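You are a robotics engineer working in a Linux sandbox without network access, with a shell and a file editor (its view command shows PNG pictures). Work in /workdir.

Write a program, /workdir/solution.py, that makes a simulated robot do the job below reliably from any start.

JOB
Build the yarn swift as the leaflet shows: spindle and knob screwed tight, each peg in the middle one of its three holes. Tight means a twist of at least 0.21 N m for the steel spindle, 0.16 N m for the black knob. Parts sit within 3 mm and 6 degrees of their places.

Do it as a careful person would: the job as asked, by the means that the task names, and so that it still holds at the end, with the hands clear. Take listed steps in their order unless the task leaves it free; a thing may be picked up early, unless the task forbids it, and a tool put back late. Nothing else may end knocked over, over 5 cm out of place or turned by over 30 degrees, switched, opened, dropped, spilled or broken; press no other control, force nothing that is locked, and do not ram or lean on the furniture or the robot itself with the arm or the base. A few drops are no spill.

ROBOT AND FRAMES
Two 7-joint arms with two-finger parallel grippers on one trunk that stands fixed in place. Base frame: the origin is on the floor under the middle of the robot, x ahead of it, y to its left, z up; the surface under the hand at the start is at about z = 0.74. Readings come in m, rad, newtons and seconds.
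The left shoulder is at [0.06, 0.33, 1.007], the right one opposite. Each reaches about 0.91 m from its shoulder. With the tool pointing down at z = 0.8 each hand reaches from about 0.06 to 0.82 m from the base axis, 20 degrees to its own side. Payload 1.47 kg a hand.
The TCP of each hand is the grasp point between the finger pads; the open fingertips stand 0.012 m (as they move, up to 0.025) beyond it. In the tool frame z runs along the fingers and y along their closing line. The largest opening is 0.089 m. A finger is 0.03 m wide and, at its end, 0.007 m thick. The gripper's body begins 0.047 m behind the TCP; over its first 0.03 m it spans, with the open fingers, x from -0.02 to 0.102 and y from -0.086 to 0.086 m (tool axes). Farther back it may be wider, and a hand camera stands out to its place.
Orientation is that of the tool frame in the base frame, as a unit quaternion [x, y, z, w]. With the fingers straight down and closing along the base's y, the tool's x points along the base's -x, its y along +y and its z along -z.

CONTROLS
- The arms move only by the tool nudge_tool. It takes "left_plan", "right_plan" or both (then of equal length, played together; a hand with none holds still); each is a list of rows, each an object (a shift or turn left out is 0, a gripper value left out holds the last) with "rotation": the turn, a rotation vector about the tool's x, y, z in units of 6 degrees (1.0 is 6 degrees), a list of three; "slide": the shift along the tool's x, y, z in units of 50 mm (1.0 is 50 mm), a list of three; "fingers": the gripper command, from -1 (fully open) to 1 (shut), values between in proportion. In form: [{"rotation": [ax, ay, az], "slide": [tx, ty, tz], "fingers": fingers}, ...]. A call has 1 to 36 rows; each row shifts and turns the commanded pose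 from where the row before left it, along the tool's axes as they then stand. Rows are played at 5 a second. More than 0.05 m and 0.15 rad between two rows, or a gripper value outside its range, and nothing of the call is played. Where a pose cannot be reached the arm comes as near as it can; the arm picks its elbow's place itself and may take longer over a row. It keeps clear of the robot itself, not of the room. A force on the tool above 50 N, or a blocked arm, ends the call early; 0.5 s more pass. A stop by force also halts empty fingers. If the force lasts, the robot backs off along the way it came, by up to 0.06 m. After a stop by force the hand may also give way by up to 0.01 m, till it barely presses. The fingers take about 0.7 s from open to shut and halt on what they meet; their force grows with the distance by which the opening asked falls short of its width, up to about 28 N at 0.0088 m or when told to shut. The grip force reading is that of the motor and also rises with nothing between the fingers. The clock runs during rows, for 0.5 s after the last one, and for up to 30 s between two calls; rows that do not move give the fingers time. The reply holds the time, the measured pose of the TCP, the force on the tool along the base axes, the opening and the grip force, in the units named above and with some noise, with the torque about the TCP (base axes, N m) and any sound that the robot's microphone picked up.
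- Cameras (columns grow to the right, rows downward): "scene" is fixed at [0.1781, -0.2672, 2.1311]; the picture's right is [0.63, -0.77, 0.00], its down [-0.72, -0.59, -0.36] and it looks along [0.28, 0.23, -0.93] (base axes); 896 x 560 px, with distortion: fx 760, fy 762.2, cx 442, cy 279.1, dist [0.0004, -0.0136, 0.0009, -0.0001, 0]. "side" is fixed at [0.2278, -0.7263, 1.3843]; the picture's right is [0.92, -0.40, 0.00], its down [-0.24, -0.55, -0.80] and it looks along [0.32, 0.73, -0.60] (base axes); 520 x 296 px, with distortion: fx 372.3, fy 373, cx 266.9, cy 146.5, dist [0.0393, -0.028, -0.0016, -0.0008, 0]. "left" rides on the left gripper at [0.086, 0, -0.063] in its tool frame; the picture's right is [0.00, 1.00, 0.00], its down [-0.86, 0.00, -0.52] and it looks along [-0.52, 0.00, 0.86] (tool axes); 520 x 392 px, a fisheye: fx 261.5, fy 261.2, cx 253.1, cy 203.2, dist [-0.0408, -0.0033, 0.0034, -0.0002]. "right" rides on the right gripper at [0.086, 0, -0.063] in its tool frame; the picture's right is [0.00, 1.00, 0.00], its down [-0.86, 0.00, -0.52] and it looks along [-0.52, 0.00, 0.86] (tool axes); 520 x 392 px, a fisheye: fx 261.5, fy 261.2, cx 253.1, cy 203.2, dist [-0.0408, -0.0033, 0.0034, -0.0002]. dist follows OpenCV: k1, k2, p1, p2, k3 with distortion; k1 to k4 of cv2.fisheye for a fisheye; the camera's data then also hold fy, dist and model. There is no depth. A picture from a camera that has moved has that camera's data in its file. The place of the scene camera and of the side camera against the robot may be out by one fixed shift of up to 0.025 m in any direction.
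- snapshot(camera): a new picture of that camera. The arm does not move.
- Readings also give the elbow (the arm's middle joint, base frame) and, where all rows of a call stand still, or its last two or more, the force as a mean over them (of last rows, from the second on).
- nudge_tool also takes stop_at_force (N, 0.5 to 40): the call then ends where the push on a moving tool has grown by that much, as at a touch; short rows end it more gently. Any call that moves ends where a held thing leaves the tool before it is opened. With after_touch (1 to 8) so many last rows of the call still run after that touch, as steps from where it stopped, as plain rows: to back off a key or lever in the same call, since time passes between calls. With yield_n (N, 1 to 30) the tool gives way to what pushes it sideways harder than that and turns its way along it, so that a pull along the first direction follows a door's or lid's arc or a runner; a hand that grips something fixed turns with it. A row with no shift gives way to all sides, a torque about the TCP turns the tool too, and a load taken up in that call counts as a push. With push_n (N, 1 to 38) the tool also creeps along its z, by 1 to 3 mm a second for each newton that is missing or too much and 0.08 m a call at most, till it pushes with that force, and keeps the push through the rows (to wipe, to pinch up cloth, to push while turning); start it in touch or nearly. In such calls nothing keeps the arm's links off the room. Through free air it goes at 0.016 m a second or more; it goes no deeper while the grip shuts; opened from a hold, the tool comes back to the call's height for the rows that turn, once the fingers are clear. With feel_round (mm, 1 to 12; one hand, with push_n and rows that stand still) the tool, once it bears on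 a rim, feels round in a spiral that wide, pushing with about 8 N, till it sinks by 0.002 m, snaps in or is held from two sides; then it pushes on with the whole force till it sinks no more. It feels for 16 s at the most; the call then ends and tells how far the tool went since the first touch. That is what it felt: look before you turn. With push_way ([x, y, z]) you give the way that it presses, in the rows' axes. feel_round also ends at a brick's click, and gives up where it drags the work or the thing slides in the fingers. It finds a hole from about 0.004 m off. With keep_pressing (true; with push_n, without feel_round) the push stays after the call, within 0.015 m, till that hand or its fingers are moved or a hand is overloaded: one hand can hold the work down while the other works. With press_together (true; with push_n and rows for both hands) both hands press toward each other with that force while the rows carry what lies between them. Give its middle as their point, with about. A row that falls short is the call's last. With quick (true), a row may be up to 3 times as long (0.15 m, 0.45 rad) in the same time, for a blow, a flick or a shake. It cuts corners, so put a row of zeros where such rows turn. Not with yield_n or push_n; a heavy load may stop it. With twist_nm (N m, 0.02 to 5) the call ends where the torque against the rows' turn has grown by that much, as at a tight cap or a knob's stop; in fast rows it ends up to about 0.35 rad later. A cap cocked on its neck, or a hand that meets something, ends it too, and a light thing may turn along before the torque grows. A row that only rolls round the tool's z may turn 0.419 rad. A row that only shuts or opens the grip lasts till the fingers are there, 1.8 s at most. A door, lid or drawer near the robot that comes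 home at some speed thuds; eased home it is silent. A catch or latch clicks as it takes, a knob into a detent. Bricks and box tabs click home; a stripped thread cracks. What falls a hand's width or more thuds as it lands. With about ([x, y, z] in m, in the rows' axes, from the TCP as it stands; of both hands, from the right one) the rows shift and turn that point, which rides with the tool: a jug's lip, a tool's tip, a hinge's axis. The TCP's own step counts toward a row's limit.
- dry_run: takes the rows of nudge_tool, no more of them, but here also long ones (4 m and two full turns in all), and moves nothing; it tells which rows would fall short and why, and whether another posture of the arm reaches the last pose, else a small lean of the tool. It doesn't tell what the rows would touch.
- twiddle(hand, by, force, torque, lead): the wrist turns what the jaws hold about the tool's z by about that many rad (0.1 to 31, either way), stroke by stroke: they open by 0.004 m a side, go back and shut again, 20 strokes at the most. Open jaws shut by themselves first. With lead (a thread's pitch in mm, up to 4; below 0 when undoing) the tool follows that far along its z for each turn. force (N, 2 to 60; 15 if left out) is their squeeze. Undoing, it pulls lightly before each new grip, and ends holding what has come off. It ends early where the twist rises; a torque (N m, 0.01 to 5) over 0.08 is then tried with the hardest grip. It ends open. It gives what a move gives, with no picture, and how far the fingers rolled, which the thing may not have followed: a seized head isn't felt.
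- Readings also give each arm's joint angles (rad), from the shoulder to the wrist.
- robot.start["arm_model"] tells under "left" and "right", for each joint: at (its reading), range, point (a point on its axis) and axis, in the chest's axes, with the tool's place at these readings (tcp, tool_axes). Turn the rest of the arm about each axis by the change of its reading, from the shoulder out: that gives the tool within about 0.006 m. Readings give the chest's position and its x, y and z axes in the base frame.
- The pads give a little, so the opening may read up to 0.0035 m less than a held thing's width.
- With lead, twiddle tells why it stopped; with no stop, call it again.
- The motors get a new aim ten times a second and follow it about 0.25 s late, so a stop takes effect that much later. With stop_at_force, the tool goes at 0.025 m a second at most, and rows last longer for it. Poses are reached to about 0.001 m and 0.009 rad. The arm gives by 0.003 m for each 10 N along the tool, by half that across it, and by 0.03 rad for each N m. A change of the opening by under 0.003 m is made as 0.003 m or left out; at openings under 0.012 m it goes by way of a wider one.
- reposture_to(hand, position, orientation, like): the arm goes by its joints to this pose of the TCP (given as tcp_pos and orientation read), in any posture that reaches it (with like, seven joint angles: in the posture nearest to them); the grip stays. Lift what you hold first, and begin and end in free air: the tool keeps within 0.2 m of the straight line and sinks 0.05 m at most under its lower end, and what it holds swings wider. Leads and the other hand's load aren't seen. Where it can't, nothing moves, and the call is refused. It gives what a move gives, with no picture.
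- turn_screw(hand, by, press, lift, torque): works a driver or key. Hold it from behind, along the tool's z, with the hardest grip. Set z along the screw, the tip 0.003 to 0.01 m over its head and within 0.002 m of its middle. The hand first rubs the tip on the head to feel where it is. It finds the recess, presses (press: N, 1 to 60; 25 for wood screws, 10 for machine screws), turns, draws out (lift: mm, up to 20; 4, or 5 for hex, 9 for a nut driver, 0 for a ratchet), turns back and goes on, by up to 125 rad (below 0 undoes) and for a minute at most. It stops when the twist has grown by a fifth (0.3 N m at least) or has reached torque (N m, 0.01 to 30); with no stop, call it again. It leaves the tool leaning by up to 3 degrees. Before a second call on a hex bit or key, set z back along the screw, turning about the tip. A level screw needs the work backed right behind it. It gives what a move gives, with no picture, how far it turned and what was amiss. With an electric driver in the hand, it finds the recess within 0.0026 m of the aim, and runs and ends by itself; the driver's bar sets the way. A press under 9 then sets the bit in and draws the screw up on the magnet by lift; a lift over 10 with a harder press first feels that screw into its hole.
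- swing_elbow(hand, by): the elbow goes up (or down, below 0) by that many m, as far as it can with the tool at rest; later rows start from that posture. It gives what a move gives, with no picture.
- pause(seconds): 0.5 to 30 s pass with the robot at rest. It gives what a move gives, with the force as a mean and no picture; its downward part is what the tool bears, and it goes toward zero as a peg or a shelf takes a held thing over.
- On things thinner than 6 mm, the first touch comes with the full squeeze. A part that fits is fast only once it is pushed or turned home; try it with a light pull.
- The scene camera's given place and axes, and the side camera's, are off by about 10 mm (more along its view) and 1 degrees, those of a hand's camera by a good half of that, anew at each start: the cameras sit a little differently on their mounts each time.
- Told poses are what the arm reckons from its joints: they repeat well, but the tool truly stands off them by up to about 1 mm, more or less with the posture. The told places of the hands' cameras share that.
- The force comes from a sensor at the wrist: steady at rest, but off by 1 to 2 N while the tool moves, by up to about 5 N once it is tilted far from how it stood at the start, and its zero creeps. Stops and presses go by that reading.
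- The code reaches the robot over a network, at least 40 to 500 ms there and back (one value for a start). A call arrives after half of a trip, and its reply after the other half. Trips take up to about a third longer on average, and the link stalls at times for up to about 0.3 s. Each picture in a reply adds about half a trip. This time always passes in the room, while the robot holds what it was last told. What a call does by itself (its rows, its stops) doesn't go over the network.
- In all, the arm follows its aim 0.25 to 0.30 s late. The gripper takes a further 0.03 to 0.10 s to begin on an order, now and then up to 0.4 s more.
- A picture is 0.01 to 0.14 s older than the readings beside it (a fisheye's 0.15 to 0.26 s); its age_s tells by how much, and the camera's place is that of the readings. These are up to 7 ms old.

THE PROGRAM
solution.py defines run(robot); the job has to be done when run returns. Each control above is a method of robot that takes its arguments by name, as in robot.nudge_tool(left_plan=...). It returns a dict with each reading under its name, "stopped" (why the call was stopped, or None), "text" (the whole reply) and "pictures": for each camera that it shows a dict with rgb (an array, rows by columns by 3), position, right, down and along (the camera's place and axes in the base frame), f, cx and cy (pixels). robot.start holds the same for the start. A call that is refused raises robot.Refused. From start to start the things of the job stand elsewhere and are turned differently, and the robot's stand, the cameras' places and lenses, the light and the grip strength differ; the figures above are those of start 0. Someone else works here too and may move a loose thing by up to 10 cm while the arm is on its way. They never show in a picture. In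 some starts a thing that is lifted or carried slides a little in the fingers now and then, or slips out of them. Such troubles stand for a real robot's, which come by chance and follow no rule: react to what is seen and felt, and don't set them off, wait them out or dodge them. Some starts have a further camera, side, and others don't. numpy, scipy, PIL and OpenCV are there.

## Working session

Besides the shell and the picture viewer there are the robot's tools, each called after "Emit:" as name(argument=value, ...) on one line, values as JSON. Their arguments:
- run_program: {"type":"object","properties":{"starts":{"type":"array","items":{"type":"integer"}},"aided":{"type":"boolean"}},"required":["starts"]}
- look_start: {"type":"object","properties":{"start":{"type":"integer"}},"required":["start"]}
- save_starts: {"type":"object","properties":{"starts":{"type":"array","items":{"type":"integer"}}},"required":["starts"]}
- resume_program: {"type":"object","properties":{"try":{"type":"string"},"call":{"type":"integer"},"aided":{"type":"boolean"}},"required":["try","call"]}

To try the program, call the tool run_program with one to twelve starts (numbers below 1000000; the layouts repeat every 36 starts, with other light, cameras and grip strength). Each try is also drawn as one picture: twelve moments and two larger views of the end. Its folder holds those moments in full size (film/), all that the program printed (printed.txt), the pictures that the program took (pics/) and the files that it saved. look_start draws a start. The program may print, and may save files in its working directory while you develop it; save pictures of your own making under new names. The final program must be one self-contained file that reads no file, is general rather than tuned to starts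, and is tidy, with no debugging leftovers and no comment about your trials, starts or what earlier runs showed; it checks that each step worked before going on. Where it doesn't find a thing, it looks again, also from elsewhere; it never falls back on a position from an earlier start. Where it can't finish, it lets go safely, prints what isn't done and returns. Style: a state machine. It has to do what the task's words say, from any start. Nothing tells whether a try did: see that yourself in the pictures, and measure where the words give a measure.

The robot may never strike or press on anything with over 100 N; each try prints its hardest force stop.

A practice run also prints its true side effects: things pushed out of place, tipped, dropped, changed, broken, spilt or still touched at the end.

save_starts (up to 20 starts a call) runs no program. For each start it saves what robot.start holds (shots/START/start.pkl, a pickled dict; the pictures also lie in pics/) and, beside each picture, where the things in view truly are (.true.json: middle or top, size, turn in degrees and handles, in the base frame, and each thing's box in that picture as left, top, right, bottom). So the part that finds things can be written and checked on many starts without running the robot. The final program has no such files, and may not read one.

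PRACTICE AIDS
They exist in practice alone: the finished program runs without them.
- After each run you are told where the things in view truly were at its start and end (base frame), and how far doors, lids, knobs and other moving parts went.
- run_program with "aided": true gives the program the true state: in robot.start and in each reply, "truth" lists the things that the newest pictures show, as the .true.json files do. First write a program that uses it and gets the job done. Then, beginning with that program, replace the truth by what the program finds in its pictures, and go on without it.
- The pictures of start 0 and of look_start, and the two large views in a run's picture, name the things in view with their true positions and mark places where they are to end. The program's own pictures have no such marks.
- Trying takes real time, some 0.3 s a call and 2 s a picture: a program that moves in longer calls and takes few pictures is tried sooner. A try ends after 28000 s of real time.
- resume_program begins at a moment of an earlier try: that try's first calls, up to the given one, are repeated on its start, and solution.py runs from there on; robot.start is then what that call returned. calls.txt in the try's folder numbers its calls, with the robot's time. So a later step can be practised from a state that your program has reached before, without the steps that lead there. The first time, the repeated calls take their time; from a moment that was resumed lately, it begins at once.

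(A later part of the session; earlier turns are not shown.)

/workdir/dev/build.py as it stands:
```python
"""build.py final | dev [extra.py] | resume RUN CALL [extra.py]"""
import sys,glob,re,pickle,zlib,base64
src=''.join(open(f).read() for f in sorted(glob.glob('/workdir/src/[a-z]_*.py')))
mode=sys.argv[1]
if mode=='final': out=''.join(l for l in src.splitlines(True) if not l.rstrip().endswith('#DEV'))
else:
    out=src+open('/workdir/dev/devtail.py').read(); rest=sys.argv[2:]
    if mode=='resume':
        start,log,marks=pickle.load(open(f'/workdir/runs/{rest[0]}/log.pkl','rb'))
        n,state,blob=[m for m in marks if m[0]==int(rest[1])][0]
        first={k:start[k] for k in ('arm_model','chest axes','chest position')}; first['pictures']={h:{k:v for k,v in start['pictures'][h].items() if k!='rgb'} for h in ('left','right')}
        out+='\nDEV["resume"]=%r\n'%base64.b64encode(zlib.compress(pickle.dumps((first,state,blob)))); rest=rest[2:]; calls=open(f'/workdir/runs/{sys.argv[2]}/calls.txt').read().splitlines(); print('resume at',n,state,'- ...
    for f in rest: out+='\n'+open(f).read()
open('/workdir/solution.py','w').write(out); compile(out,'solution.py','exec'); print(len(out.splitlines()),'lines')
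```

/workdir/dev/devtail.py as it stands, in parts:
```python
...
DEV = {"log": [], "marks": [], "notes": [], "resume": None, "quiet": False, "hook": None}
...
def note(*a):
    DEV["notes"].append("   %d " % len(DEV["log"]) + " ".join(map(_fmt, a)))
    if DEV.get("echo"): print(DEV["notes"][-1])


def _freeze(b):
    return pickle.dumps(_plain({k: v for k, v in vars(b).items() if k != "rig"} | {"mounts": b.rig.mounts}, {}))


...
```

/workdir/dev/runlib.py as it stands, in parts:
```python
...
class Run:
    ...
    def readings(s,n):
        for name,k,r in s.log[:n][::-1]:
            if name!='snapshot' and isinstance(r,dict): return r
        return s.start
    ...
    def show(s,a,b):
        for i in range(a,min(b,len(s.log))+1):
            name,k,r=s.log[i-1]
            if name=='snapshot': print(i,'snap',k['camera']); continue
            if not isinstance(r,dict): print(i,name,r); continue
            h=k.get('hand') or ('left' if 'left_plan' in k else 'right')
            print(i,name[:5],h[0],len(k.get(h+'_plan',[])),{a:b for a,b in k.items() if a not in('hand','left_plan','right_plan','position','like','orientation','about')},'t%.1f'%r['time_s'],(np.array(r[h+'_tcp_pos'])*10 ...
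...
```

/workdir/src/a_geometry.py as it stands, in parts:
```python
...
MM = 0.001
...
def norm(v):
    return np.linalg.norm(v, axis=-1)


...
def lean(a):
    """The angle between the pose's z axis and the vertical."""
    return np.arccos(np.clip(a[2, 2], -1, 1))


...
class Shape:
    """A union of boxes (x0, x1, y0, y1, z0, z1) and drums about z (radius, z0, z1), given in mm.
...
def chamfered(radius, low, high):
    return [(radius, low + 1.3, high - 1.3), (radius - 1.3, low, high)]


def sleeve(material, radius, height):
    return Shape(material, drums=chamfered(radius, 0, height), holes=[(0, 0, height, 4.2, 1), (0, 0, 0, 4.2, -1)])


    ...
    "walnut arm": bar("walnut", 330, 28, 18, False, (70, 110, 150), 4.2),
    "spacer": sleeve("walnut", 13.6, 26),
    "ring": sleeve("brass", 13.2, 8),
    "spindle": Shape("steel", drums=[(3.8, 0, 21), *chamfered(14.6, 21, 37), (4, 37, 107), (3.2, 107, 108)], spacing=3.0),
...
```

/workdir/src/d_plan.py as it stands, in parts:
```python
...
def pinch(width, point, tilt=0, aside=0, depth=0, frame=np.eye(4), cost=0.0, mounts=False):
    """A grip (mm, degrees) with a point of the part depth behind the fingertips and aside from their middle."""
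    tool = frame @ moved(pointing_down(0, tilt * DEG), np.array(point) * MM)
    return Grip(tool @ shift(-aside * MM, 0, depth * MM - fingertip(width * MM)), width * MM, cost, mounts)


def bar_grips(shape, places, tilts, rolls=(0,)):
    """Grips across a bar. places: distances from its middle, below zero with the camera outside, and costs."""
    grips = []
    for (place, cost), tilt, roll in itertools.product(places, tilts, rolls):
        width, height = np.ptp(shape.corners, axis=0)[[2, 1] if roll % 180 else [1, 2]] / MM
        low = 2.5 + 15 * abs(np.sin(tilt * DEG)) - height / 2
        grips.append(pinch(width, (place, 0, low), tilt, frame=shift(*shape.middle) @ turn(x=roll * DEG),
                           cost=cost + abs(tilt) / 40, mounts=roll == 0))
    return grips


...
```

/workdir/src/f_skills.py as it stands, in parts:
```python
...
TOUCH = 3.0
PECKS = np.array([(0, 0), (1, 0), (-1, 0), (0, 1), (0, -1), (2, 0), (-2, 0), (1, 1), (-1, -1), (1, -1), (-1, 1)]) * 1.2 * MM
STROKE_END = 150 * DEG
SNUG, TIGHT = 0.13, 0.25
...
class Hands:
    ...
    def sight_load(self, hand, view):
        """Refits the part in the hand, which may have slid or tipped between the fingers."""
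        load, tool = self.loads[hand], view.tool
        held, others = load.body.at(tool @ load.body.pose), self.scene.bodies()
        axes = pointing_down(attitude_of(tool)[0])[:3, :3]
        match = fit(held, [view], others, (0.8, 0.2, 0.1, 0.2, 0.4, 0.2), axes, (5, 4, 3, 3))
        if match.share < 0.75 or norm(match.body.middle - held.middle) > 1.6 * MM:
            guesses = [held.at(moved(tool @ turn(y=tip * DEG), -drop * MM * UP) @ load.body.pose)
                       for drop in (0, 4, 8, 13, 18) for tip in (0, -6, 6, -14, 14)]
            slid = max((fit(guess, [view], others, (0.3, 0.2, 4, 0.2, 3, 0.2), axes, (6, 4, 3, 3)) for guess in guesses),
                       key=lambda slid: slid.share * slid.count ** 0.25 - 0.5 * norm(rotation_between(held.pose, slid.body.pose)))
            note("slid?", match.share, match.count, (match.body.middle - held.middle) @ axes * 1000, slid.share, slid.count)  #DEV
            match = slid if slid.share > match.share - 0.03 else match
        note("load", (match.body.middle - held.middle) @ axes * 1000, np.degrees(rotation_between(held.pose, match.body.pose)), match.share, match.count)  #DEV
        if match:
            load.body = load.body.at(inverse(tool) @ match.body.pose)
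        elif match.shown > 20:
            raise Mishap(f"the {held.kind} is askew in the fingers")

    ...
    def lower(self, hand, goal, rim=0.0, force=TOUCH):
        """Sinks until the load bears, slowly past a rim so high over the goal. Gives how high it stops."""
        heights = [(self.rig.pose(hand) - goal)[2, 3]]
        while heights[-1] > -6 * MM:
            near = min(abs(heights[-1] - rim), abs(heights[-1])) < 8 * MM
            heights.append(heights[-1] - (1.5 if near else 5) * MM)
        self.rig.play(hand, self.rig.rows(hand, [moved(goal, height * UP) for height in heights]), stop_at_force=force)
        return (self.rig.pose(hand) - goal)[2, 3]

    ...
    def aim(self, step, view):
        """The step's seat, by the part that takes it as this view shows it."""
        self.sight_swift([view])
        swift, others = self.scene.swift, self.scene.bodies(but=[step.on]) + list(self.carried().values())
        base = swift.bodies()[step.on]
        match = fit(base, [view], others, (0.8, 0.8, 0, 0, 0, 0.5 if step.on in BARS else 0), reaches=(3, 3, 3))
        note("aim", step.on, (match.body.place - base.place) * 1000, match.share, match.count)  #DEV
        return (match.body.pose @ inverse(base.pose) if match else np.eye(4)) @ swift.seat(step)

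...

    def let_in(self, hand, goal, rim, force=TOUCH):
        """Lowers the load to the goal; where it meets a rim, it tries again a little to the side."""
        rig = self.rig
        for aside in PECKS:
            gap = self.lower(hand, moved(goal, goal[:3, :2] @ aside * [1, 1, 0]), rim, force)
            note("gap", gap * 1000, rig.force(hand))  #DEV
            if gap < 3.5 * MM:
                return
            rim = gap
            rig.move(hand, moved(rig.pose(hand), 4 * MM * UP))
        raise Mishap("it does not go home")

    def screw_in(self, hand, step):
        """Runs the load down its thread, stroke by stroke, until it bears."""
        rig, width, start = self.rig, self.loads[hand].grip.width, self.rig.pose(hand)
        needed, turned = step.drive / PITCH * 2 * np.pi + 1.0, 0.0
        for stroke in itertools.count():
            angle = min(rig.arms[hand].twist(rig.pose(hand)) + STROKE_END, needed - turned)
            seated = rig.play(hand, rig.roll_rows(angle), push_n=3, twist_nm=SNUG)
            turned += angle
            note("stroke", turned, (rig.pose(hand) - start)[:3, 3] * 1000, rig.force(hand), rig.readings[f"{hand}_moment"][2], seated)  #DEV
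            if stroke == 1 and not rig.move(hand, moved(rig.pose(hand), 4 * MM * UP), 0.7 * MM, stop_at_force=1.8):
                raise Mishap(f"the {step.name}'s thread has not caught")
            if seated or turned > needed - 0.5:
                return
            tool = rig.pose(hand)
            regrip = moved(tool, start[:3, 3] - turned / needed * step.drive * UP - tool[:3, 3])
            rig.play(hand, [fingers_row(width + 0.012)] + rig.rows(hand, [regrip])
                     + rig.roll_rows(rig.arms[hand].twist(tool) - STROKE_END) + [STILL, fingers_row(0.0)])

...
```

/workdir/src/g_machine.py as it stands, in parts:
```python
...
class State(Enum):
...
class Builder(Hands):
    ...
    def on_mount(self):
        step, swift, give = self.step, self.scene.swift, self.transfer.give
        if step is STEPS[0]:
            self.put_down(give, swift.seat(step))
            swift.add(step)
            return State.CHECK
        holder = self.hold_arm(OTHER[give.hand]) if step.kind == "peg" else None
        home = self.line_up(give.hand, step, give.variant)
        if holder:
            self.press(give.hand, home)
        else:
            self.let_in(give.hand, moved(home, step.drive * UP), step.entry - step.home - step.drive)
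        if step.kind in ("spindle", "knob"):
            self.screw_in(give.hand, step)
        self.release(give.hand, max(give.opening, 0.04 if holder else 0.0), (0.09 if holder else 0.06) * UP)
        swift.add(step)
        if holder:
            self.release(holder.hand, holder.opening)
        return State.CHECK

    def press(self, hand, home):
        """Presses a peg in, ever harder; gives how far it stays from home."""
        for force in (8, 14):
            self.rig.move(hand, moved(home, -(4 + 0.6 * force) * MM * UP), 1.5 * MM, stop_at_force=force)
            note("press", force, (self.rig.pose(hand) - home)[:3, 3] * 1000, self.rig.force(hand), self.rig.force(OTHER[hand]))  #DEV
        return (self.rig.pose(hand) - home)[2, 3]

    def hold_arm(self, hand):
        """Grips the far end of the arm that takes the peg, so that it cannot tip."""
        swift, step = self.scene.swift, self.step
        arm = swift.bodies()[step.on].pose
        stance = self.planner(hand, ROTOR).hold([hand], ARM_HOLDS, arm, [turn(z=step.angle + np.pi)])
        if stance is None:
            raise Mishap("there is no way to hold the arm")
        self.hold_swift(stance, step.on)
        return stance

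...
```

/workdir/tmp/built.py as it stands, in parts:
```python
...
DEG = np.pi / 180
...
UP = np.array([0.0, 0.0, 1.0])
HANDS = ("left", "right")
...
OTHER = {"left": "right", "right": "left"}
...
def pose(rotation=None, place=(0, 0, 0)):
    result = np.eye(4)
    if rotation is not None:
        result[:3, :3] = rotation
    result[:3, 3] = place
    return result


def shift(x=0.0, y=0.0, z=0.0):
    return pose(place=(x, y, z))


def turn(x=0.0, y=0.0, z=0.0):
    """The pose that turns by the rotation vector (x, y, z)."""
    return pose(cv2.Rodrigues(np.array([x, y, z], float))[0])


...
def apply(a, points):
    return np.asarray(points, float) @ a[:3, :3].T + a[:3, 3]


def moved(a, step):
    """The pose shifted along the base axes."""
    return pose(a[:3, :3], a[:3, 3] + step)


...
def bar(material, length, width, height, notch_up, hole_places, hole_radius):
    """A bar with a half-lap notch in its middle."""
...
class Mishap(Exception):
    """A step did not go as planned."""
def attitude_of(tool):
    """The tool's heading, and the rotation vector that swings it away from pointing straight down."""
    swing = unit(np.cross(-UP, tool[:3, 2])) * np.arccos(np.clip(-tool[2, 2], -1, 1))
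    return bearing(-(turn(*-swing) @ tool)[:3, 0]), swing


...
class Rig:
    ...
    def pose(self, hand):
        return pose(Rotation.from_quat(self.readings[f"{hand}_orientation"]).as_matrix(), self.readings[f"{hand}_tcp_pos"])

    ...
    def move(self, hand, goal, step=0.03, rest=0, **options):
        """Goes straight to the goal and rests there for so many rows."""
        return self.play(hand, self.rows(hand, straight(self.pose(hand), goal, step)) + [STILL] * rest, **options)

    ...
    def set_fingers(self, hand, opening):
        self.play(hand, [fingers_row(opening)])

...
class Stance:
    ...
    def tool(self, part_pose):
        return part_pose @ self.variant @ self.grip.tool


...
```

```bash
cd /workdir && python3 - <<'EOF'
p='src/f_skills.py'; s=open(p).read()
s=s.replace("if match.share < 0.75 or norm(match.body.middle - held.middle) > 1.6 * MM:","if not match or norm(match.body.middle - held.middle) > 1.6 * MM:")
s=s.replace("for drop in (0, 4, 8, 13, 18) for tip in (0, -6, 6, -14, 14)]","for drop in (0, 4, 8, 13, 18) for tip in ((0, -6, 6, -14, 14) if held.shape.radius > 0.03 else (0,))]")
s=s.replace('''        note("load", (match''','''        truth_note(self.rig, match.body)  #DEV
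        note("load", (match''')
s=s.replace('''        note("aim", step.on''','''        truth_note(self.rig, match.body)  #DEV
        note("aim", step.on''')
open(p,'w').write(s)
p='src/a_geometry.py'; s=open(p).read()
s=s.replace('''def sleeve(material, radius, height):
    return Shape(material, drums=chamfered(radius, 0, height), holes=[(0, 0, height, 4.2, 1), (0, 0, 0, 4.2, -1)])''','''def sleeve(material, radius, height, bore):
    return Shape(material, drums=chamfered(radius, 0, height), holes=[(0, 0, height, bore, 1), (0, 0, 0, bore, -1)])''')
s=s.replace('13.6, 26)','13.6, 26, 4.3)').replace('13.2, 8)','13.2, 8, 4.6)')
open(p,'w').write(s)
p='dev/devtail.py'; s=open(p).read()
s=s.replace('''def _freeze''','''def truth_note(rig, body):
    """how far the estimate is from the truth (aided runs)"""
    if not DEV["log"]: return
    T = [t for t in DEV["log"][-1][2].get("truth", []) if "centre" in t and body.kind in t["name"] and (body.kind != "peg" or "block" not in t["name"])]
    if T:
        t = min(T, key=lambda t: norm(body.middle - t["centre"])); d = (body.middle - t["centre"]) * 1000
        if norm(d) > 1.6: note("  ERR", body.kind, d, "tilt", t["tilt"], np.degrees(lean(body.pose)))


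def _freeze''',1)
open(p,'w').write(s)
EOF
python3 dev/build.py resume 019_start0 40
```

```text
resume at 40 MOUNT -> call 149
2126 lines
```

Emit:
resume_program(try="019_start0", call=149, aided=true)

```text
start 0: the program ran to its end; ended at 687 s after 134 calls; force stops 0; side effects: sw arm0 is still touched; sw peg3 is still touched; picture: runs/021_start0/film.png
truly, at the start (base frame, m): beech foot middle [0.536, 0.083, 0.753], turned 84.0 degrees; walnut foot middle [0.576, -0.118, 0.753], turned -43.0 degrees; beech arm middle [0.453, 0.344, 0.749], turned 92.0 degrees; walnut arm middle [0.359, 0.085, 0.749], turned -82.0 degrees; wooden spacer middle [0.446, -0.134, 0.753], turned 60.0 degrees; brass bearing ring middle [0.67, -0.304, 0.744], turned -159.0 degrees; brass bearing ring middle [0.713, 0.011, 0.744], turned -55.0 degrees; wooden peg middle [0.563, 0.324, 0.798], turned 67.0 degrees; wooden peg middle [0.544, 0.278, 0.798], turned 67.0 degrees; wooden peg middle [0.609, 0.305, 0.798], turned 67.0 degrees; wooden peg middle [0.59, 0.258, 0.798], turned 67.0 degrees; steel spindle middle [0.765, 0.212, 0.751], turned -73.0 degrees; black knob middle [0.608, -0.397, 0.75], turned 164.0 degrees; peg block middle [0.6, 0.281, 0.753], turned -113.0 degrees
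truly, at the end (base frame, m): beech foot middle [0.493, 0.035, 0.753], turned 92.0 degrees; walnut foot middle [0.493, 0.035, 0.753], turned 3.0 degrees; beech arm middle [0.493, 0.035, 0.825], turned 115.0 degrees; walnut arm middle [0.493, 0.035, 0.825], turned -155.0 degrees; wooden spacer middle [0.493, 0.035, 0.795], turned -11.0 degrees; brass bearing ring middle [0.493, 0.035, 0.838], turned 166.0 degrees; wooden peg middle [0.563, 0.324, 0.798], turned 67.0 degrees; wooden peg middle [0.544, 0.278, 0.798], turned 67.0 degrees; wooden peg middle [0.609, 0.305, 0.798], turned 67.0 degrees; wooden peg middle [0.443, 0.134, 1.145], turned 25.0 degrees; steel spindle middle [0.493, 0.035, 0.799], turned -91.0 degrees; black knob middle [0.493, 0.035, 0.853], turned -3.0 degrees; peg block middle [0.6, 0.281, 0.753], turned -113.0 degrees
peg 1: reposture_to was refused: it found no way there; nothing moved
Not done
calls 134 real 487
```

```bash
cd /workdir && cat runs/021_start0/notes.txt
```

```text
1 t=370 MOUNT lower ring
   3 load [0.47 -0.07 -0.01] [0.02 -0.53 0.00] 0.67 26
   3 swift [0.69 -0.70 -0.00] 0.61 [110.1 -158.6]
   3 aim spindle [0.47 0.16 -0.00] 0.83 41
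   8 gap 44.36 [-0.20 0.50 0.50]
   10 gap 44.96 [-0.10 0.40 0.70]
   12 gap -0.04 [0.0 0.20 1.2]
13 t=392 CHECK lower ring
   14 swift [-0.08 0.15 -0.00] 0.68 [110.0 -158.5]
   14 check [0.0 0.0 0.0] 0.00 0 0
14 t=392 FETCH beech arm
   14 plan left left 2.02 0.00 0.97 58.00
   16 sight beech arm [0.42 -0.72 0.00] 1.00 187
   18 grip 27.90 27.80 [-0.10 0.50 0.80]
19 t=404 MOUNT beech arm
   21 load [0.09 0.06 -0.00] [0.01 -0.05 0.00] 0.82 126
   21 swift [-0.20 0.24 -0.00] 0.77 [110.1 -158.8]
   21 aim spindle [0.47 -0.47 0.00] 0.92 42
   26 gap 36.04 [-0.30 0.90 -0.30]
   28 gap 37.54 [-0.80 0.90 1.3]
   30 gap 0.04 [-0.20 0.30 0.80]
31 t=426 CHECK beech arm
   32 swift [0.33 -0.07 -0.00] 0.99 [110.0 -158.7 155.1]
   32 check [-0.56 0.08 -0.70] 0.96 138 140
32 t=426 FETCH walnut arm
   32 plan right right 1.18 0.00 1.36 58.00
   35 sight walnut arm [0.37 0.12 -0.00] 1.00 191
   37 grip 27.90 28.10 [0.60 0.10 0.90]
38 t=441 MOUNT walnut arm
   40 load [0.68 -0.23 0.07] [0.02 0.30 0.14] 0.76 110
   40 swift [-0.31 0.65 -0.00] 0.97 [110.9 -158.8 155.3]
   40 aim spindle [-0.33 -0.09 0.00] 0.91 33
   45 gap -0.79 [0.80 0.0 0.80]
46 t=458 CHECK walnut arm
   47 swift [-0.97 -0.15 -0.00] 0.92 [110.2 -158.8 155.4 -114.8]
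   47 check [0.29 -0.93 -2.1] 1.00 146 146
47 t=458 FETCH upper ring
   47 plan right right 1.31 0.00 2.13 56.50
   49 sight ring [0.30 -0.07 -0.00] 0.99 52
   52 grip 26.40 27.50 [1.0 -0.20 0.80]
53 t=471 MOUNT upper ring
   55 load [0.59 -0.02 0.06] [-0.03 0.55 -0.00] 1.00 29
   55 swift [-0.00 -0.03 -0.00] 0.81 [110.3 -158.8 155.3 -114.9]
   55 aim spindle [0.65 0.33 -0.00] 1.00 33
   58 gap -0.37 [1.0 -0.20 1.4]
59 t=485 CHECK upper ring
   60 swift [0.34 -0.04 -0.00] 0.78 [110.3 -158.8 155.3 -114.8]
   60 check [0.0 0.0 0.0] 0.00 0 0
60 t=485 FETCH knob
   60 plan right right 1.40 0.00 2.89 60.00
   62 sight knob [1.3 -3.1 -0.00] 0.86 39
   64 grip 29.70 27.60 [0.90 -0.10 0.80]
65 t=498 MOUNT knob
   68   ERR knob [-2.5 1.00 -0.04] tilt 0 0.22
   68 load [0.47 -0.11 0.04] [0.00 0.07 0.00] 0.62 17
   68 swift [-0.38 -0.01 -0.00] 0.78 [110.1 -158.5 155.3 -114.7]
   68   ERR spindle [-1.7 0.74 -0.00] tilt 0 0.00
   68 aim spindle [-0.47 0.07 -0.00] 1.00 17
   73 gap 1.96 [1.0 0.20 0.80]
   74 stroke 4.62 [-0.90 0.80 -2.9] [-0.20 1.2 1.4] 0.02 False
   76 stroke 9.87 [1.9 -1.0 -2.1] [3.5 0.20 2.6] 0.01 False
   79 stroke 15.11 [0.60 0.40 -2.6] [-0.20 -0.40 3.3] 0.02 False
   81 stroke 20.35 [0.10 -0.20 -5.3] [0.0 1.0 0.90] -0.02 False
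   83 stroke 25.59 [-0.70 0.10 -5.3] [-0.80 -1.8 3.9] 0.00 False
   85 stroke 30.83 [1.1 -0.50 -7.1] [2.5 1.9 2.7] -0.01 False
   87 stroke 36.08 [-1.1 -0.20 -7.8] [0.30 -0.80 1.5] -0.01 False
   89 stroke 41.21 [1.2 -0.50 -7.9] [1.3 -0.50 1.4] -0.09 True
90 t=584 CHECK knob
   91 swift [0.26 1.8 -0.00] 0.78 [92.5 -176.1 118.7 -151.4]
   91 check [0.17 0.11 -1.6] 0.96 41 43
91 t=584 TURN_ARMS knob
   91 turn beech arm left 1.19 18.78
   94 swift [1.5 -0.43 -0.00] 0.89 [92.7 -175.6 118.6 -151.4]
   97 grip 27.90 28.10 [0.0 0.50 0.80]
   98 turned -0.02 [0.0 1.2 0.60]
   100 swift [-0.46 0.32 -0.00] 0.72 [92.5 -176.0 137.5 -132.5]
100 t=604 TIGHTEN knob
   100 tighten plan 4.37 8
   102 swift [0.36 -0.26 -0.00] 0.79 [92.6 -176.3 137.4 -132.9]
   105 grip 38.10 27.70 [-0.30 1.0 1.0]
   107 swift [-1.3 0.12 -0.00] 0.82 [92.2 -176.3 137.6 -132.8]
   110 grip 30.00 28.30 [2.2 -0.80 0.90]
   111 torque True -0.10 0.12 [1.7 -0.80 0.70] stopped in row 3 (right hand): the torque grew by the amount asked; the commanded pose is now the measured one
   112 more 0.23 -0.19
115 t=642 TURN_ARMS peg 1
   115 turn beech arm left 1.22 -22.56
   117 swift [0.78 -0.24 -0.00] 0.78 [91.8 -176.6 134.1 -132.8]
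   119 grip 27.90 27.70 [-0.50 0.60 1.0]
   120 turned 0.02 [-0.80 -0.30 0.60]
   122 swift [-0.35 0.53 -0.00] 0.76 [92.0 -176.3 114.8 -151.9]
122 t=657 FETCH peg 1
   122 plan left left 2.08 0.00 0.87 36.00
   124 sight block [-0.33 -0.49 -0.00] 0.97 109
   126 grip 13.50 28.20 [-0.30 0.50 1.0]
127 t=669 MOUNT peg 1
   129 swift [-1.9 -0.30 -0.00] 0.51 [92.3 -176.3 114.8 -155.1]
   131 grip 27.90 27.90 [0.90 0.20 0.70]
   132 !! left hand out of reach, approached as far as the arm can: row 14 (row 14: the arm would meet the other arm; short by 0.013 m and 0.0 rad)
   132 travel fell short left [0.63 1.4 -237.1] [0.3, -0.122, 0.154, 1.63, 0.024, 1.623, 0.094]
   134 REFUSED reposture_to it found no way there; nothing moved
134 t=687 RECOVER peg 1
134 t=687 GIVE_UP peg 1
```

View /workdir/runs/021_start0/film.png

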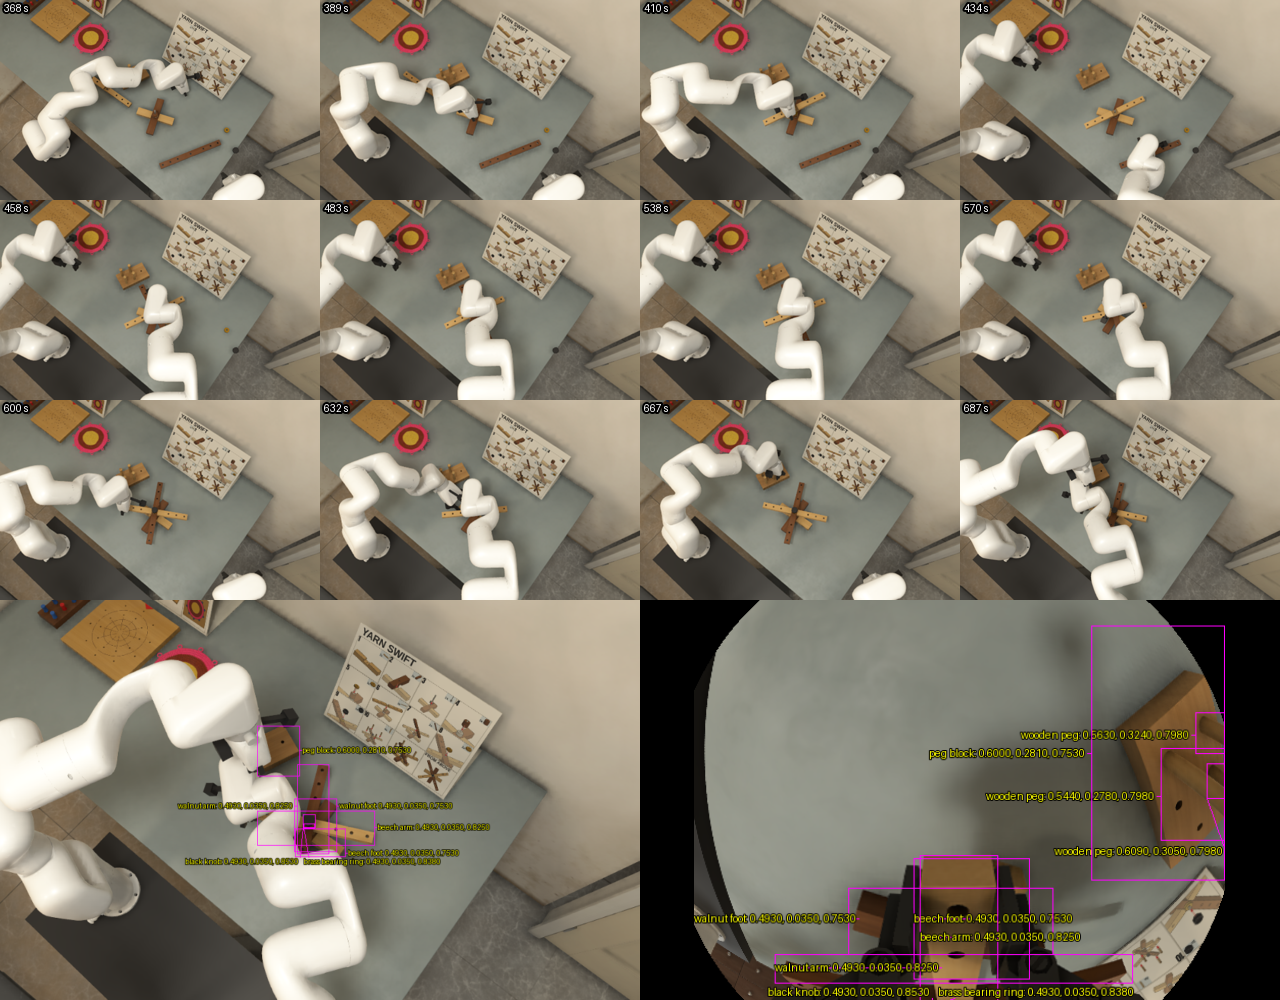

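```bash
cd /workdir && python3 - <<'EOF'
import sys; sys.path.insert(0,'/workdir/dev')
from runlib import *
R=Run('021_start0'); R.show(105,113); R.show(126,134)
for h in HANDS:
    r=R.readings(132); t=tool(r,h); print(h,t[:3,3],np.degrees(attitude_of(t)[0]),np.degrees(attitude_of(t)[1]),r[h+'_elbow'],r[h+'_joint angles'])
print(np.array([x.get('slide') for x in R.log[131][1]['left_plan']])*50)
EOF
```

```text
105 nudge l 1 {} t617.7 [490.2 134.9 770.5] F [-0.3, 1.0, 1.0] M [-0.03, 0.1, -0.18] w38.1 
106 nudge r 20 {} t622.6 [493.2  35.6 928.3] F [0.9, -0.1, 0.6] M [0.0, 0.14, -0.02] w59.7 
107 snap right
108 nudge r 15 {'stop_at_force': 4} t626.8 [493.3  35.3 872.8] F [0.9, 0.2, 0.8] M [-0.03, 0.12, -0.01] w59.7 
109 nudge r 3 {} t628.1 [492.8  34.6 874.2] F [1.1, 0.1, 0.7] M [-0.02, 0.15, -0.02] w59.7 
110 nudge r 1 {} t629.3 [493.4  34.2 874.1] F [2.2, -0.8, 0.9] M [0.01, 0.16, -0.04] w30.0 
111 nudge r 22 {'twist_nm': 0.25} t630.9 [493.1  34.4 874.1] F [1.7, -0.8, 0.7] M [0.0, 0.14, -0.1] w30.0 stopped in row 3 (right hand): the torque grew by the amount asked; the commanded pose is now the measured one
112 nudge r 3 {} t632.1 [492.9  34.5 874.1] F [1.2, -0.3, 0.7] M [0.01, 0.16, 0.23] w30.0 
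113 nudge r 8 {} t634.6 [492.6  35.3 933.8] F [1.2, 0.0, 0.8] M [0.01, 0.17, -0.02] w60.0 
126 nudge l 1 {} t667.8 [590.9 258.7 811.6] F [-0.3, 0.5, 1.0] M [-0.08, -0.07, 0.0] w13.5 
127 nudge l 4 {} t669.3 [590.2 259.  841.4] F [-0.2, 0.8, 0.5] M [-0.11, -0.04, -0.01] w13.5 
128 nudge r 31 {} t676.8 [430.9 168.6 895.9] F [0.8, 0.1, 0.7] M [-0.02, 0.12, -0.02] w56.7 
129 snap right
130 nudge r 15 {'stop_at_force': 4} t681.0 [429.9 168.4 842.9] F [0.8, 0.2, 0.7] M [-0.03, 0.11, -0.01] w56.7 
131 nudge r 1 {} t682.2 [429.9 168.4 842.9] F [0.9, 0.2, 0.7] M [-0.03, 0.13, -0.02] w27.9 
132 nudge l 22 {} t685.8 [ 445.2  133.5 1156.7] F [1.7, -2.1, 3.7] M [-0.25, -0.18, -0.01] w13.5 
133 nudge l 1 {} t686.6 [ 445.4  133.5 1156.8] F [2.8, -2.8, 2.6] M [-0.28, -0.22, -0.01] w13.5 
134 reposture_to it found no way there; nothing moved
left [0.445 0.134 1.157] 159.38005920352316 [-0.441 -0.502  0.   ] [0.0729, 0.3181, 1.3039] [0.3, -0.122, 0.154, 1.63, 0.024, 1.623, 0.094]
right [0.429 0.169 0.843] -64.99514312264054 [ 0.317  0.07  -0.   ] [0.2229, -0.182, 1.208] [0.651, 0.663, 0.367, 1.518, -0.26, 1.005, -0.922]
[[  0.119  -0.154 -43.418]
 [ -7.414   2.354 -41.466]
 [ -7.349   2.571 -41.465]
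 [ -7.277   2.785 -41.464]
 [ -7.199   2.997 -41.463]
 [-14.354   6.616 -19.424]
 [-13.944   7.453 -19.419]
 [ -8.966   5.455 -33.248]
 [ -8.741   5.82  -33.246]
 [ -8.501   6.177 -33.244]
 [-24.808  19.782  -0.059]
 [-22.14   22.729  -0.039]
 [-19.021  25.397  -0.013]
 [  0.      0.     44.829]
 [  0.      0.     44.829]
 [  0.      0.     44.829]
 [  0.      0.     44.829]
 [  0.      0.     44.829]
 [  0.      0.     44.829]
 [  0.      0.      0.   ]
 [  0.      0.      0.   ]
 [  0.      0.      0.   ]]
```

```bash
cd /workdir && python3 - <<'EOF'
p='src/d_plan.py'; s=open(p).read()
s=s.replace('''    """Grips across a bar. places: distances from its middle, below zero with the camera outside, and costs."""''','''    """Grips across a bar's +x half. places: distances from its middle, below zero with the camera outside, and costs."""''')
s=s.replace('''        grips.append(pinch(width, (place, 0, low), tilt, frame=shift(*shape.middle) @ turn(x=roll * DEG),
                           cost=cost + abs(tilt) / 40, mounts=roll == 0))
''','''        frame = shift(*shape.middle) @ turn(z=np.pi * (place < 0)) @ turn(x=roll * DEG)
        grips.append(pinch(width, (place, 0, low), tilt, frame=frame, cost=cost + abs(tilt) / 40, mounts=roll == 0))
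''')
open(p,'w').write(s)
EOF
python3 dev/build.py resume 021_start0 127
```

```text
resume at 127 MOUNT -> call 275
2126 lines
```

Emit:
resume_program(try="021_start0", call=275, aided=true)

```text
start 0: the program ran to its end; ended at 938 s after 115 calls; force stops 0; side effects: none; picture: runs/022_start0/film.png
truly, at the start (base frame, m): beech foot middle [0.536, 0.083, 0.753], turned 84.0 degrees; walnut foot middle [0.576, -0.118, 0.753], turned -43.0 degrees; beech arm middle [0.453, 0.344, 0.749], turned 92.0 degrees; walnut arm middle [0.359, 0.085, 0.749], turned -82.0 degrees; wooden spacer middle [0.446, -0.134, 0.753], turned 60.0 degrees; brass bearing ring middle [0.67, -0.304, 0.744], turned -159.0 degrees; brass bearing ring middle [0.713, 0.011, 0.744], turned -55.0 degrees; wooden peg middle [0.563, 0.324, 0.798], turned 67.0 degrees; wooden peg middle [0.544, 0.278, 0.798], turned 67.0 degrees; wooden peg middle [0.609, 0.305, 0.798], turned 67.0 degrees; wooden peg middle [0.59, 0.258, 0.798], turned 67.0 degrees; steel spindle middle [0.765, 0.212, 0.751], turned -73.0 degrees; black knob middle [0.608, -0.397, 0.75], turned 164.0 degrees; peg block middle [0.6, 0.281, 0.753], turned -113.0 degrees
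truly, at the end (base frame, m): beech foot middle [0.497, 0.032, 0.753], turned 91.0 degrees; walnut foot middle [0.497, 0.032, 0.753], turned 3.0 degrees; beech arm middle [0.496, 0.032, 0.825], turned 137.0 degrees; walnut arm middle [0.497, 0.033, 0.825], turned -133.0 degrees; wooden spacer middle [0.497, 0.032, 0.795], turned -18.0 degrees; brass bearing ring middle [0.497, 0.033, 0.838], turned -171.0 degrees; wooden peg middle [0.572, 0.112, 0.866], turned -28.0 degrees; wooden peg middle [0.422, -0.046, 0.866], turned 137.0 degrees; wooden peg middle [0.575, -0.042, 0.866], turned -103.0 degrees; wooden peg middle [0.419, 0.107, 0.873], turned 47.0 degrees; steel spindle middle [0.497, 0.032, 0.799], turned -92.0 degrees; black knob middle [0.497, 0.032, 0.853], turned -4.0 degrees; peg block middle [0.599, 0.282, 0.753], turned -113.0 degrees; starched round mat middle [0.625, 0.62, 0.788], turned -79.0 degrees; drying stand middle [0.625, 0.62, 0.763], turned 90.0 degrees
The swift is built.
calls 115 real 566
```

```bash
cd /workdir && cat runs/022_start0/notes.txt
```

```text
1 t=669 MOUNT peg 1
   3 swift [-0.70 -1.1 -0.00] 0.80 [92.3 -176.5 114.8 -154.7]
   6 grip 27.90 28.10 [1.0 -0.20 0.60]
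   8 load [-0.86 0.02 -0.01] [-0.04 -0.13 -0.00] 1.00 15
   8 swift [1.5 0.48 0.00] 0.74 [92.0 -176.3 114.6 -154.9]
   8 aim beech arm [-1.3 -0.42 -0.00] 0.98 120
   13 press 8 [0.64 0.66 7.9] [-0.60 1.0 0.60] [1.2 0.0 1.0]
   14 press 14 [1.2 -0.24 3.7] [0.0 1.4 1.0] [1.4 -0.30 1.3]
16 t=702 CHECK peg 1
   17 swift [-0.63 -0.25 -0.00] 0.68 [92.0 -176.6 114.6 -154.9]
   17 check [-0.58 -1.9 1.1] 0.91 38 41
17 t=702 TURN_ARMS peg 2
   17 turn walnut arm left 1.63 -90.06
   20 swift [0.91 -0.37 -0.00] 0.99 [92.4 -176.6 114.6 -154.9]
   22 grip 27.90 27.70 [-0.30 0.70 1.0]
   23 turned 0.05 [-1.0 -0.20 0.70]
   25 swift [0.20 -0.07 -0.00] 0.86 [91.9 -176.2 24.5 115.2]
25 t=724 FETCH peg 2
   25 plan left left 1.36 0.00 0.87 44.00
   27 sight block [-0.70 0.22 -0.00] 0.99 106
   29 grip 13.50 28.20 [-0.60 0.60 0.90]
30 t=736 MOUNT peg 2
   32 swift [-1.3 -0.40 -0.00] 0.79 [91.9 -176.7 24.5 115.1]
   34 grip 27.90 27.80 [1.0 0.0 1.1]
   36 load [-0.62 -0.05 -0.00] [-0.08 -0.10 -0.00] 1.00 14
   36 swift [0.75 0.96 -0.00] 0.77 [91.7 -176.6 26.3 115.0]
   36 aim walnut arm [0.05 -0.82 -0.00] 0.82 130
   40 press 8 [0.08 0.55 8.4] [-0.60 0.40 0.40] [1.1 0.10 1.2]
   41 press 14 [0.28 0.05 -3.4] [-1.0 1.2 2.2] [1.3 -0.20 1.7]
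43 t=767 CHECK peg 2
   44 swift [-0.15 -0.33 -0.00] 0.68 [91.6 -176.8 25.6 114.9]
   44 check [0.01 -1.4 -3.7] 1.00 37 38
44 t=767 TURN_ARMS peg 3
   44 turn beech arm left 1.64 -90.61
   47 swift [0.75 -0.80 -0.00] 0.98 [92.0 -177.0 25.3 114.9]
   50 grip 27.90 27.70 [-0.50 0.70 0.70]
   51 turned 0.07 [-2.3 0.60 1.0]
   53 swift [-0.04 0.42 0.00] 0.85 [91.7 -176.5 -65.0 24.7]
53 t=790 FETCH peg 3
   53 plan left left 1.48 0.00 0.87 44.00
   55 sight block [-0.11 0.02 -0.00] 0.98 129
   57 grip 13.50 27.50 [-1.1 0.70 1.0]
58 t=802 MOUNT peg 3
   60 swift [-1.5 -0.71 -0.00] 0.87 [91.8 -177.1 -64.9 25.9]
   62 grip 27.90 27.90 [1.6 0.20 1.1]
   64 load [-1.1 0.00 -0.01] [-0.04 -0.18 0.00] 0.97 16
   64 swift [1.6 0.37 0.00] 0.78 [91.6 -176.8 -65.5 25.7]
   64 aim beech arm [-0.73 -0.86 -0.00] 0.98 120
   68 press 8 [0.66 0.47 0.00] [-1.1 1.2 1.7] [1.6 0.10 1.5]
   69 press 14 [0.46 0.67 -3.4] [-1.1 1.6 2.1] [1.8 0.20 1.5]
71 t=832 CHECK peg 3
   72 swift [-0.63 0.36 -0.00] 0.71 [91.4 -177.1 -65.8 25.2]
   72 check [-0.32 -2.0 -2.6] 0.98 38 39
72 t=832 TURN_ARMS peg 4
   72 turn walnut arm left 1.34 -90.25
   75 swift [1.2 -1.2 -0.00] 0.97 [91.9 -177.1 -65.8 25.5]
   77 grip 27.90 28.00 [-0.80 0.90 0.80]
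   78 turned 0.02 [-1.6 1.4 1.4]
   80 swift [0.38 0.89 -0.00] 0.79 [91.6 -176.7 -156.3 -64.6]
80 t=854 FETCH peg 4
   80 plan left left 1.39 0.00 0.87 44.00
   82 sight block [-0.32 0.22 -0.00] 0.98 133
   84 grip 14.10 27.50 [-0.80 0.90 0.80]
85 t=866 MOUNT peg 4
   87 swift [-1.2 -0.23 -0.00] 0.74 [91.6 -177.2 -153.8 -64.9]
   90 grip 27.90 27.70 [1.9 -0.10 0.90]
   92 load [-0.32 -0.06 -0.00] [-0.09 -0.07 -0.00] 0.81 13
   92 swift [1.3 0.32 -0.00] 0.77 [91.4 -177.0 -153.5 -65.0]
   92 aim walnut arm [0.05 -0.99 -0.00] 0.85 131
   97 press 8 [-0.16 0.40 -1.2] [-0.90 1.3 1.8] [2.0 -0.30 1.9]
   98 press 14 [0.74 0.50 -2.6] [-0.50 1.3 1.9] [2.1 -0.10 1.9]
100 t=899 CHECK peg 4
   101 swift [0.11 -0.29 -0.00] 0.71 [91.5 -177.0 -154.1 -65.1]
   101 check [0.04 -1.1 -2.2] 1.00 37 37
101 t=899 TURN_ARMS peg 4
   101 turn beech arm left 1.75 -69.44
   104 swift [0.52 -0.65 -0.00] 0.58 [91.7 -177.5 -154.7 -65.3]
   106 grip 27.90 28.20 [-0.60 0.70 0.70]
   107 turned 0.00 [-1.5 0.30 0.80]
   109 swift [0.30 -0.87 -0.00] 0.67 [91.1 -177.8 136.5 -133.4]
109 t=921 INSPECT peg 4
   114 swift [-1.3 0.85 0.00] 0.66 [91.6 -177.5 136.6 -133.5]
```

```bash
cd /workdir && python3 - <<'EOF'
p='src/f_skills.py'; s=open(p).read()
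s=s.replace("while heights[-1] > -6 * MM:","while heights[-1] > -(5 + 0.35 * force) * MM:")
a=s.index('    def let_in(self'); b=s.index('    def screw_in')
s=s[:a]+'''    def let_in(self, hand, goal, rim, slack=3.5 * MM, force=TOUCH):
        """Lowers the load to within slack of the goal; where it meets a rim, it tries again a little aside."""
        rig = self.rig
        for aside in PECKS:
            gap = self.lower(hand, moved(goal, goal[:3, :2] @ aside * [1, 1, 0]), rim, force)
            note("gap", gap * 1000, rig.force(hand))  #DEV
            if gap < slack:
                return
            rim = gap
            rig.move(hand, moved(rig.pose(hand), 4 * MM * UP))
        raise Mishap("it does not go home")

    def press(self, hand, home):
        """Lets go of a peg that stands in its hole and presses on it with the palm. Gives how far it stays from home."""
        rig, peg = self.rig, self.loads.pop(hand).body
        rig.set_fingers(hand, 0.024)
        tool = rig.pose(hand)
        palm = moved(tool, (apply(home @ peg.pose, peg.shape.corners)[:, 2].max() + PALM - tool[2, 3]) * UP)
        note("touch", self.lower(hand, palm, force=TOUCH) * 1000, rig.force(hand))  #DEV
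        for force in (12, 22, 35):
            self.lower(hand, palm, force=force)
            note("press", force, (rig.pose(hand) - palm)[:3, 3] * 1000, rig.force(hand), rig.force(OTHER[hand]))  #DEV
            gap = self.lower(hand, palm)
            note("touch", gap * 1000, rig.force(hand))  #DEV
        return gap

'''+s[b:]
s=s.replace("STROKE_END =","PALM = 47 * MM\nSTROKE_END =",1)
open(p,'w').write(s)
p='src/g_machine.py'; s=open(p).read()
a=s.index('    def press(self'); b=s.index('    def hold_arm')
s=s[:a]+s[b:]
s=s.replace('''            self.press(give.hand, home)
''','''            self.let_in(give.hand, home, step.drive, step.drive - 4 * MM, 8)
            self.press(give.hand, home)
''')
open(p,'w').write(s)
EOF
cat > tmp/x.py <<'EOF'
def _h(b, state):
    if state is State.TURN_ARMS and b.step.name == "peg 3": raise KeyError("stop")
DEV["hook"] = _h
EOF
python3 dev/build.py resume 021_start0 127 tmp/x.py
```

```text
resume at 127 MOUNT -> call 275
2139 lines
```

Emit:
resume_program(try="021_start0", call=275, aided=true)

```text
start 0: the program ran to its end; ended at 781 s after 61 calls; force stops 0; side effects: none; picture: runs/023_start0/film.png
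truly, at the start (base frame, m): beech foot middle [0.536, 0.083, 0.753], turned 84.0 degrees; walnut foot middle [0.576, -0.118, 0.753], turned -43.0 degrees; beech arm middle [0.453, 0.344, 0.749], turned 92.0 degrees; walnut arm middle [0.359, 0.085, 0.749], turned -82.0 degrees; wooden spacer middle [0.446, -0.134, 0.753], turned 60.0 degrees; brass bearing ring middle [0.67, -0.304, 0.744], turned -159.0 degrees; brass bearing ring middle [0.713, 0.011, 0.744], turned -55.0 degrees; wooden peg middle [0.563, 0.324, 0.798], turned 67.0 degrees; wooden peg middle [0.544, 0.278, 0.798], turned 67.0 degrees; wooden peg middle [0.609, 0.305, 0.798], turned 67.0 degrees; wooden peg middle [0.59, 0.258, 0.798], turned 67.0 degrees; steel spindle middle [0.765, 0.212, 0.751], turned -73.0 degrees; black knob middle [0.608, -0.397, 0.75], turned 164.0 degrees; peg block middle [0.6, 0.281, 0.753], turned -113.0 degrees
truly, at the end (base frame, m): beech foot middle [0.495, 0.034, 0.753], turned 92.0 degrees; walnut foot middle [0.495, 0.034, 0.753], turned 3.0 degrees; beech arm middle [0.495, 0.034, 0.825], turned 25.0 degrees; walnut arm middle [0.495, 0.034, 0.825], turned 115.0 degrees; brass bearing ring middle [0.495, 0.034, 0.838], turned 76.0 degrees; wooden peg middle [0.563, 0.324, 0.798], turned 67.0 degrees; wooden peg middle [0.45, 0.133, 0.875], turned 25.0 degrees; wooden peg middle [0.609, 0.305, 0.798], turned 67.0 degrees; wooden peg middle [0.594, 0.08, 0.875], turned -65.0 degrees; steel spindle middle [0.495, 0.034, 0.799], turned -91.0 degrees; black knob middle [0.495, 0.034, 0.853], turned -4.0 degrees; peg block middle [0.599, 0.282, 0.753], turned -113.0 degrees; leaflet middle [0.894, 0.02, 0.873], turned -91.0 degrees
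DEV.get("main", lambda b, s: b.run(s))(b, State[state])
    ~~~~~~~~~~~~~~~~~~~~~~~~~~~~~~~~~~~~~~^^^^^^^^^^^^^^^^^
  File "solution.py", line 2126, in <lambda>
    DEV.get("main", lambda b, s: b.run(s))(b, State[state])
                                 ~~~~~^^^
  File "solution.py", line 1784, in run
    mark(self, state)  #DEV
    ~~~~^^^^^^^^^^^^^
  File "solution.py", line 2094, in mark
    if DEV["hook"]: DEV["hook"](b, state)
                    ~~~~~~~~~~~^^^^^^^^^^
  File "solution.py", line 2138, in _h
    if state is State.TURN_ARMS and b.step.name == "peg 3": raise KeyError("stop")
                                                            ^^^^^^^^^^^^^^^^^^^^^^
KeyError: 'stop'

calls 61 real 270
```

```bash
cd /workdir && cat runs/023_start0/notes.txt
```

```text
1 t=669 MOUNT peg 1
   3 swift [-0.61 -1.0 -0.00] 0.80 [92.2 -176.4 114.7 -154.8]
   5 grip 27.90 28.40 [0.90 0.0 0.80]
   7 load [-0.97 0.02 -0.01] [-0.05 -0.15 -0.00] 1.00 15
   7 swift [1.1 0.89 -0.00] 0.81 [92.2 -176.5 114.7 -155.0]
   7 aim beech arm [-1.1 -0.48 -0.00] 0.98 118
   11 gap 8.01 [0.0 0.80 -0.10]
   13 touch -70.90 [-0.30 0.90 0.50]
   14 press 12 [0.10 0.0 -70.8] [0.0 0.80 0.70] [1.0 0.0 1.2]
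   15 touch -70.80 [-0.30 1.2 0.50]
   16 press 22 [-0.40 0.60 -70.7] [-0.30 0.60 0.60] [1.0 0.10 1.1]
   17 touch -71.90 [-0.20 0.90 0.80]
   18 press 35 [0.20 -0.30 -71.9] [0.10 0.70 0.70] [1.0 0.10 1.1]
   19 touch -72.00 [0.0 1.0 0.60]
21 t=704 CHECK peg 1
   22 swift [0.08 -0.34 -0.00] 0.67 [91.9 -176.7 114.5 -155.2]
   22 check [-0.70 -0.77 8.6] 1.00 45 45
22 t=704 TURN_ARMS peg 2
   22 turn walnut arm left 1.62 -89.81
   25 swift [0.62 -0.89 -0.00] 0.96 [92.6 -176.6 114.5 -155.0]
   28 grip 27.90 27.70 [-0.40 0.70 1.3]
   29 turned 0.06 [-1.1 -0.50 0.70]
   31 swift [0.10 0.07 -0.00] 0.85 [91.9 -176.5 24.5 115.1]
31 t=728 FETCH peg 2
   31 plan left left 1.36 0.00 0.87 44.00
   33 sight block [-0.77 0.34 -0.00] 0.99 107
   35 grip 13.50 27.90 [-0.60 1.0 0.90]
36 t=740 MOUNT peg 2
   38 swift [-1.5 -0.19 -0.00] 0.82 [91.9 -176.9 26.5 115.1]
   41 grip 27.90 28.20 [1.2 0.0 0.90]
   43 load [-0.48 -0.06 -0.00] [-0.08 -0.08 -0.00] 0.82 15
   43 swift [2.0 0.38 -0.00] 0.76 [91.7 -176.7 25.7 114.6]
   43 aim walnut arm [-0.29 -0.99 -0.00] 0.82 129
   46 gap 11.60 [-1.1 0.90 0.80]
   48 gap 12.80 [-0.80 1.1 1.5]
   50 gap 6.50 [-0.80 0.70 1.4]
   52 touch -74.50 [-0.70 0.70 1.0]
   53 press 12 [0.0 0.10 -74.5] [-0.40 0.80 1.1] [1.1 -0.20 1.2]
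   54 touch -74.50 [-0.50 0.70 1.1]
   55 press 22 [0.0 0.10 -74.5] [-0.30 0.50 0.80] [1.1 -0.30 1.2]
   56 touch -74.50 [-0.70 0.90 0.80]
   57 press 35 [0.0 0.10 -74.5] [-0.50 0.60 0.90] [1.1 -0.10 1.2]
   58 touch -74.50 [-0.70 0.50 0.90]
60 t=780 CHECK peg 2
   61 swift [-1.1 -0.02 -0.00] 0.52 [91.7 -176.8 25.3 114.4]
   61 check [-0.80 -1.2 6.3] 1.00 43 43
61 t=780 TURN_ARMS peg 3
```

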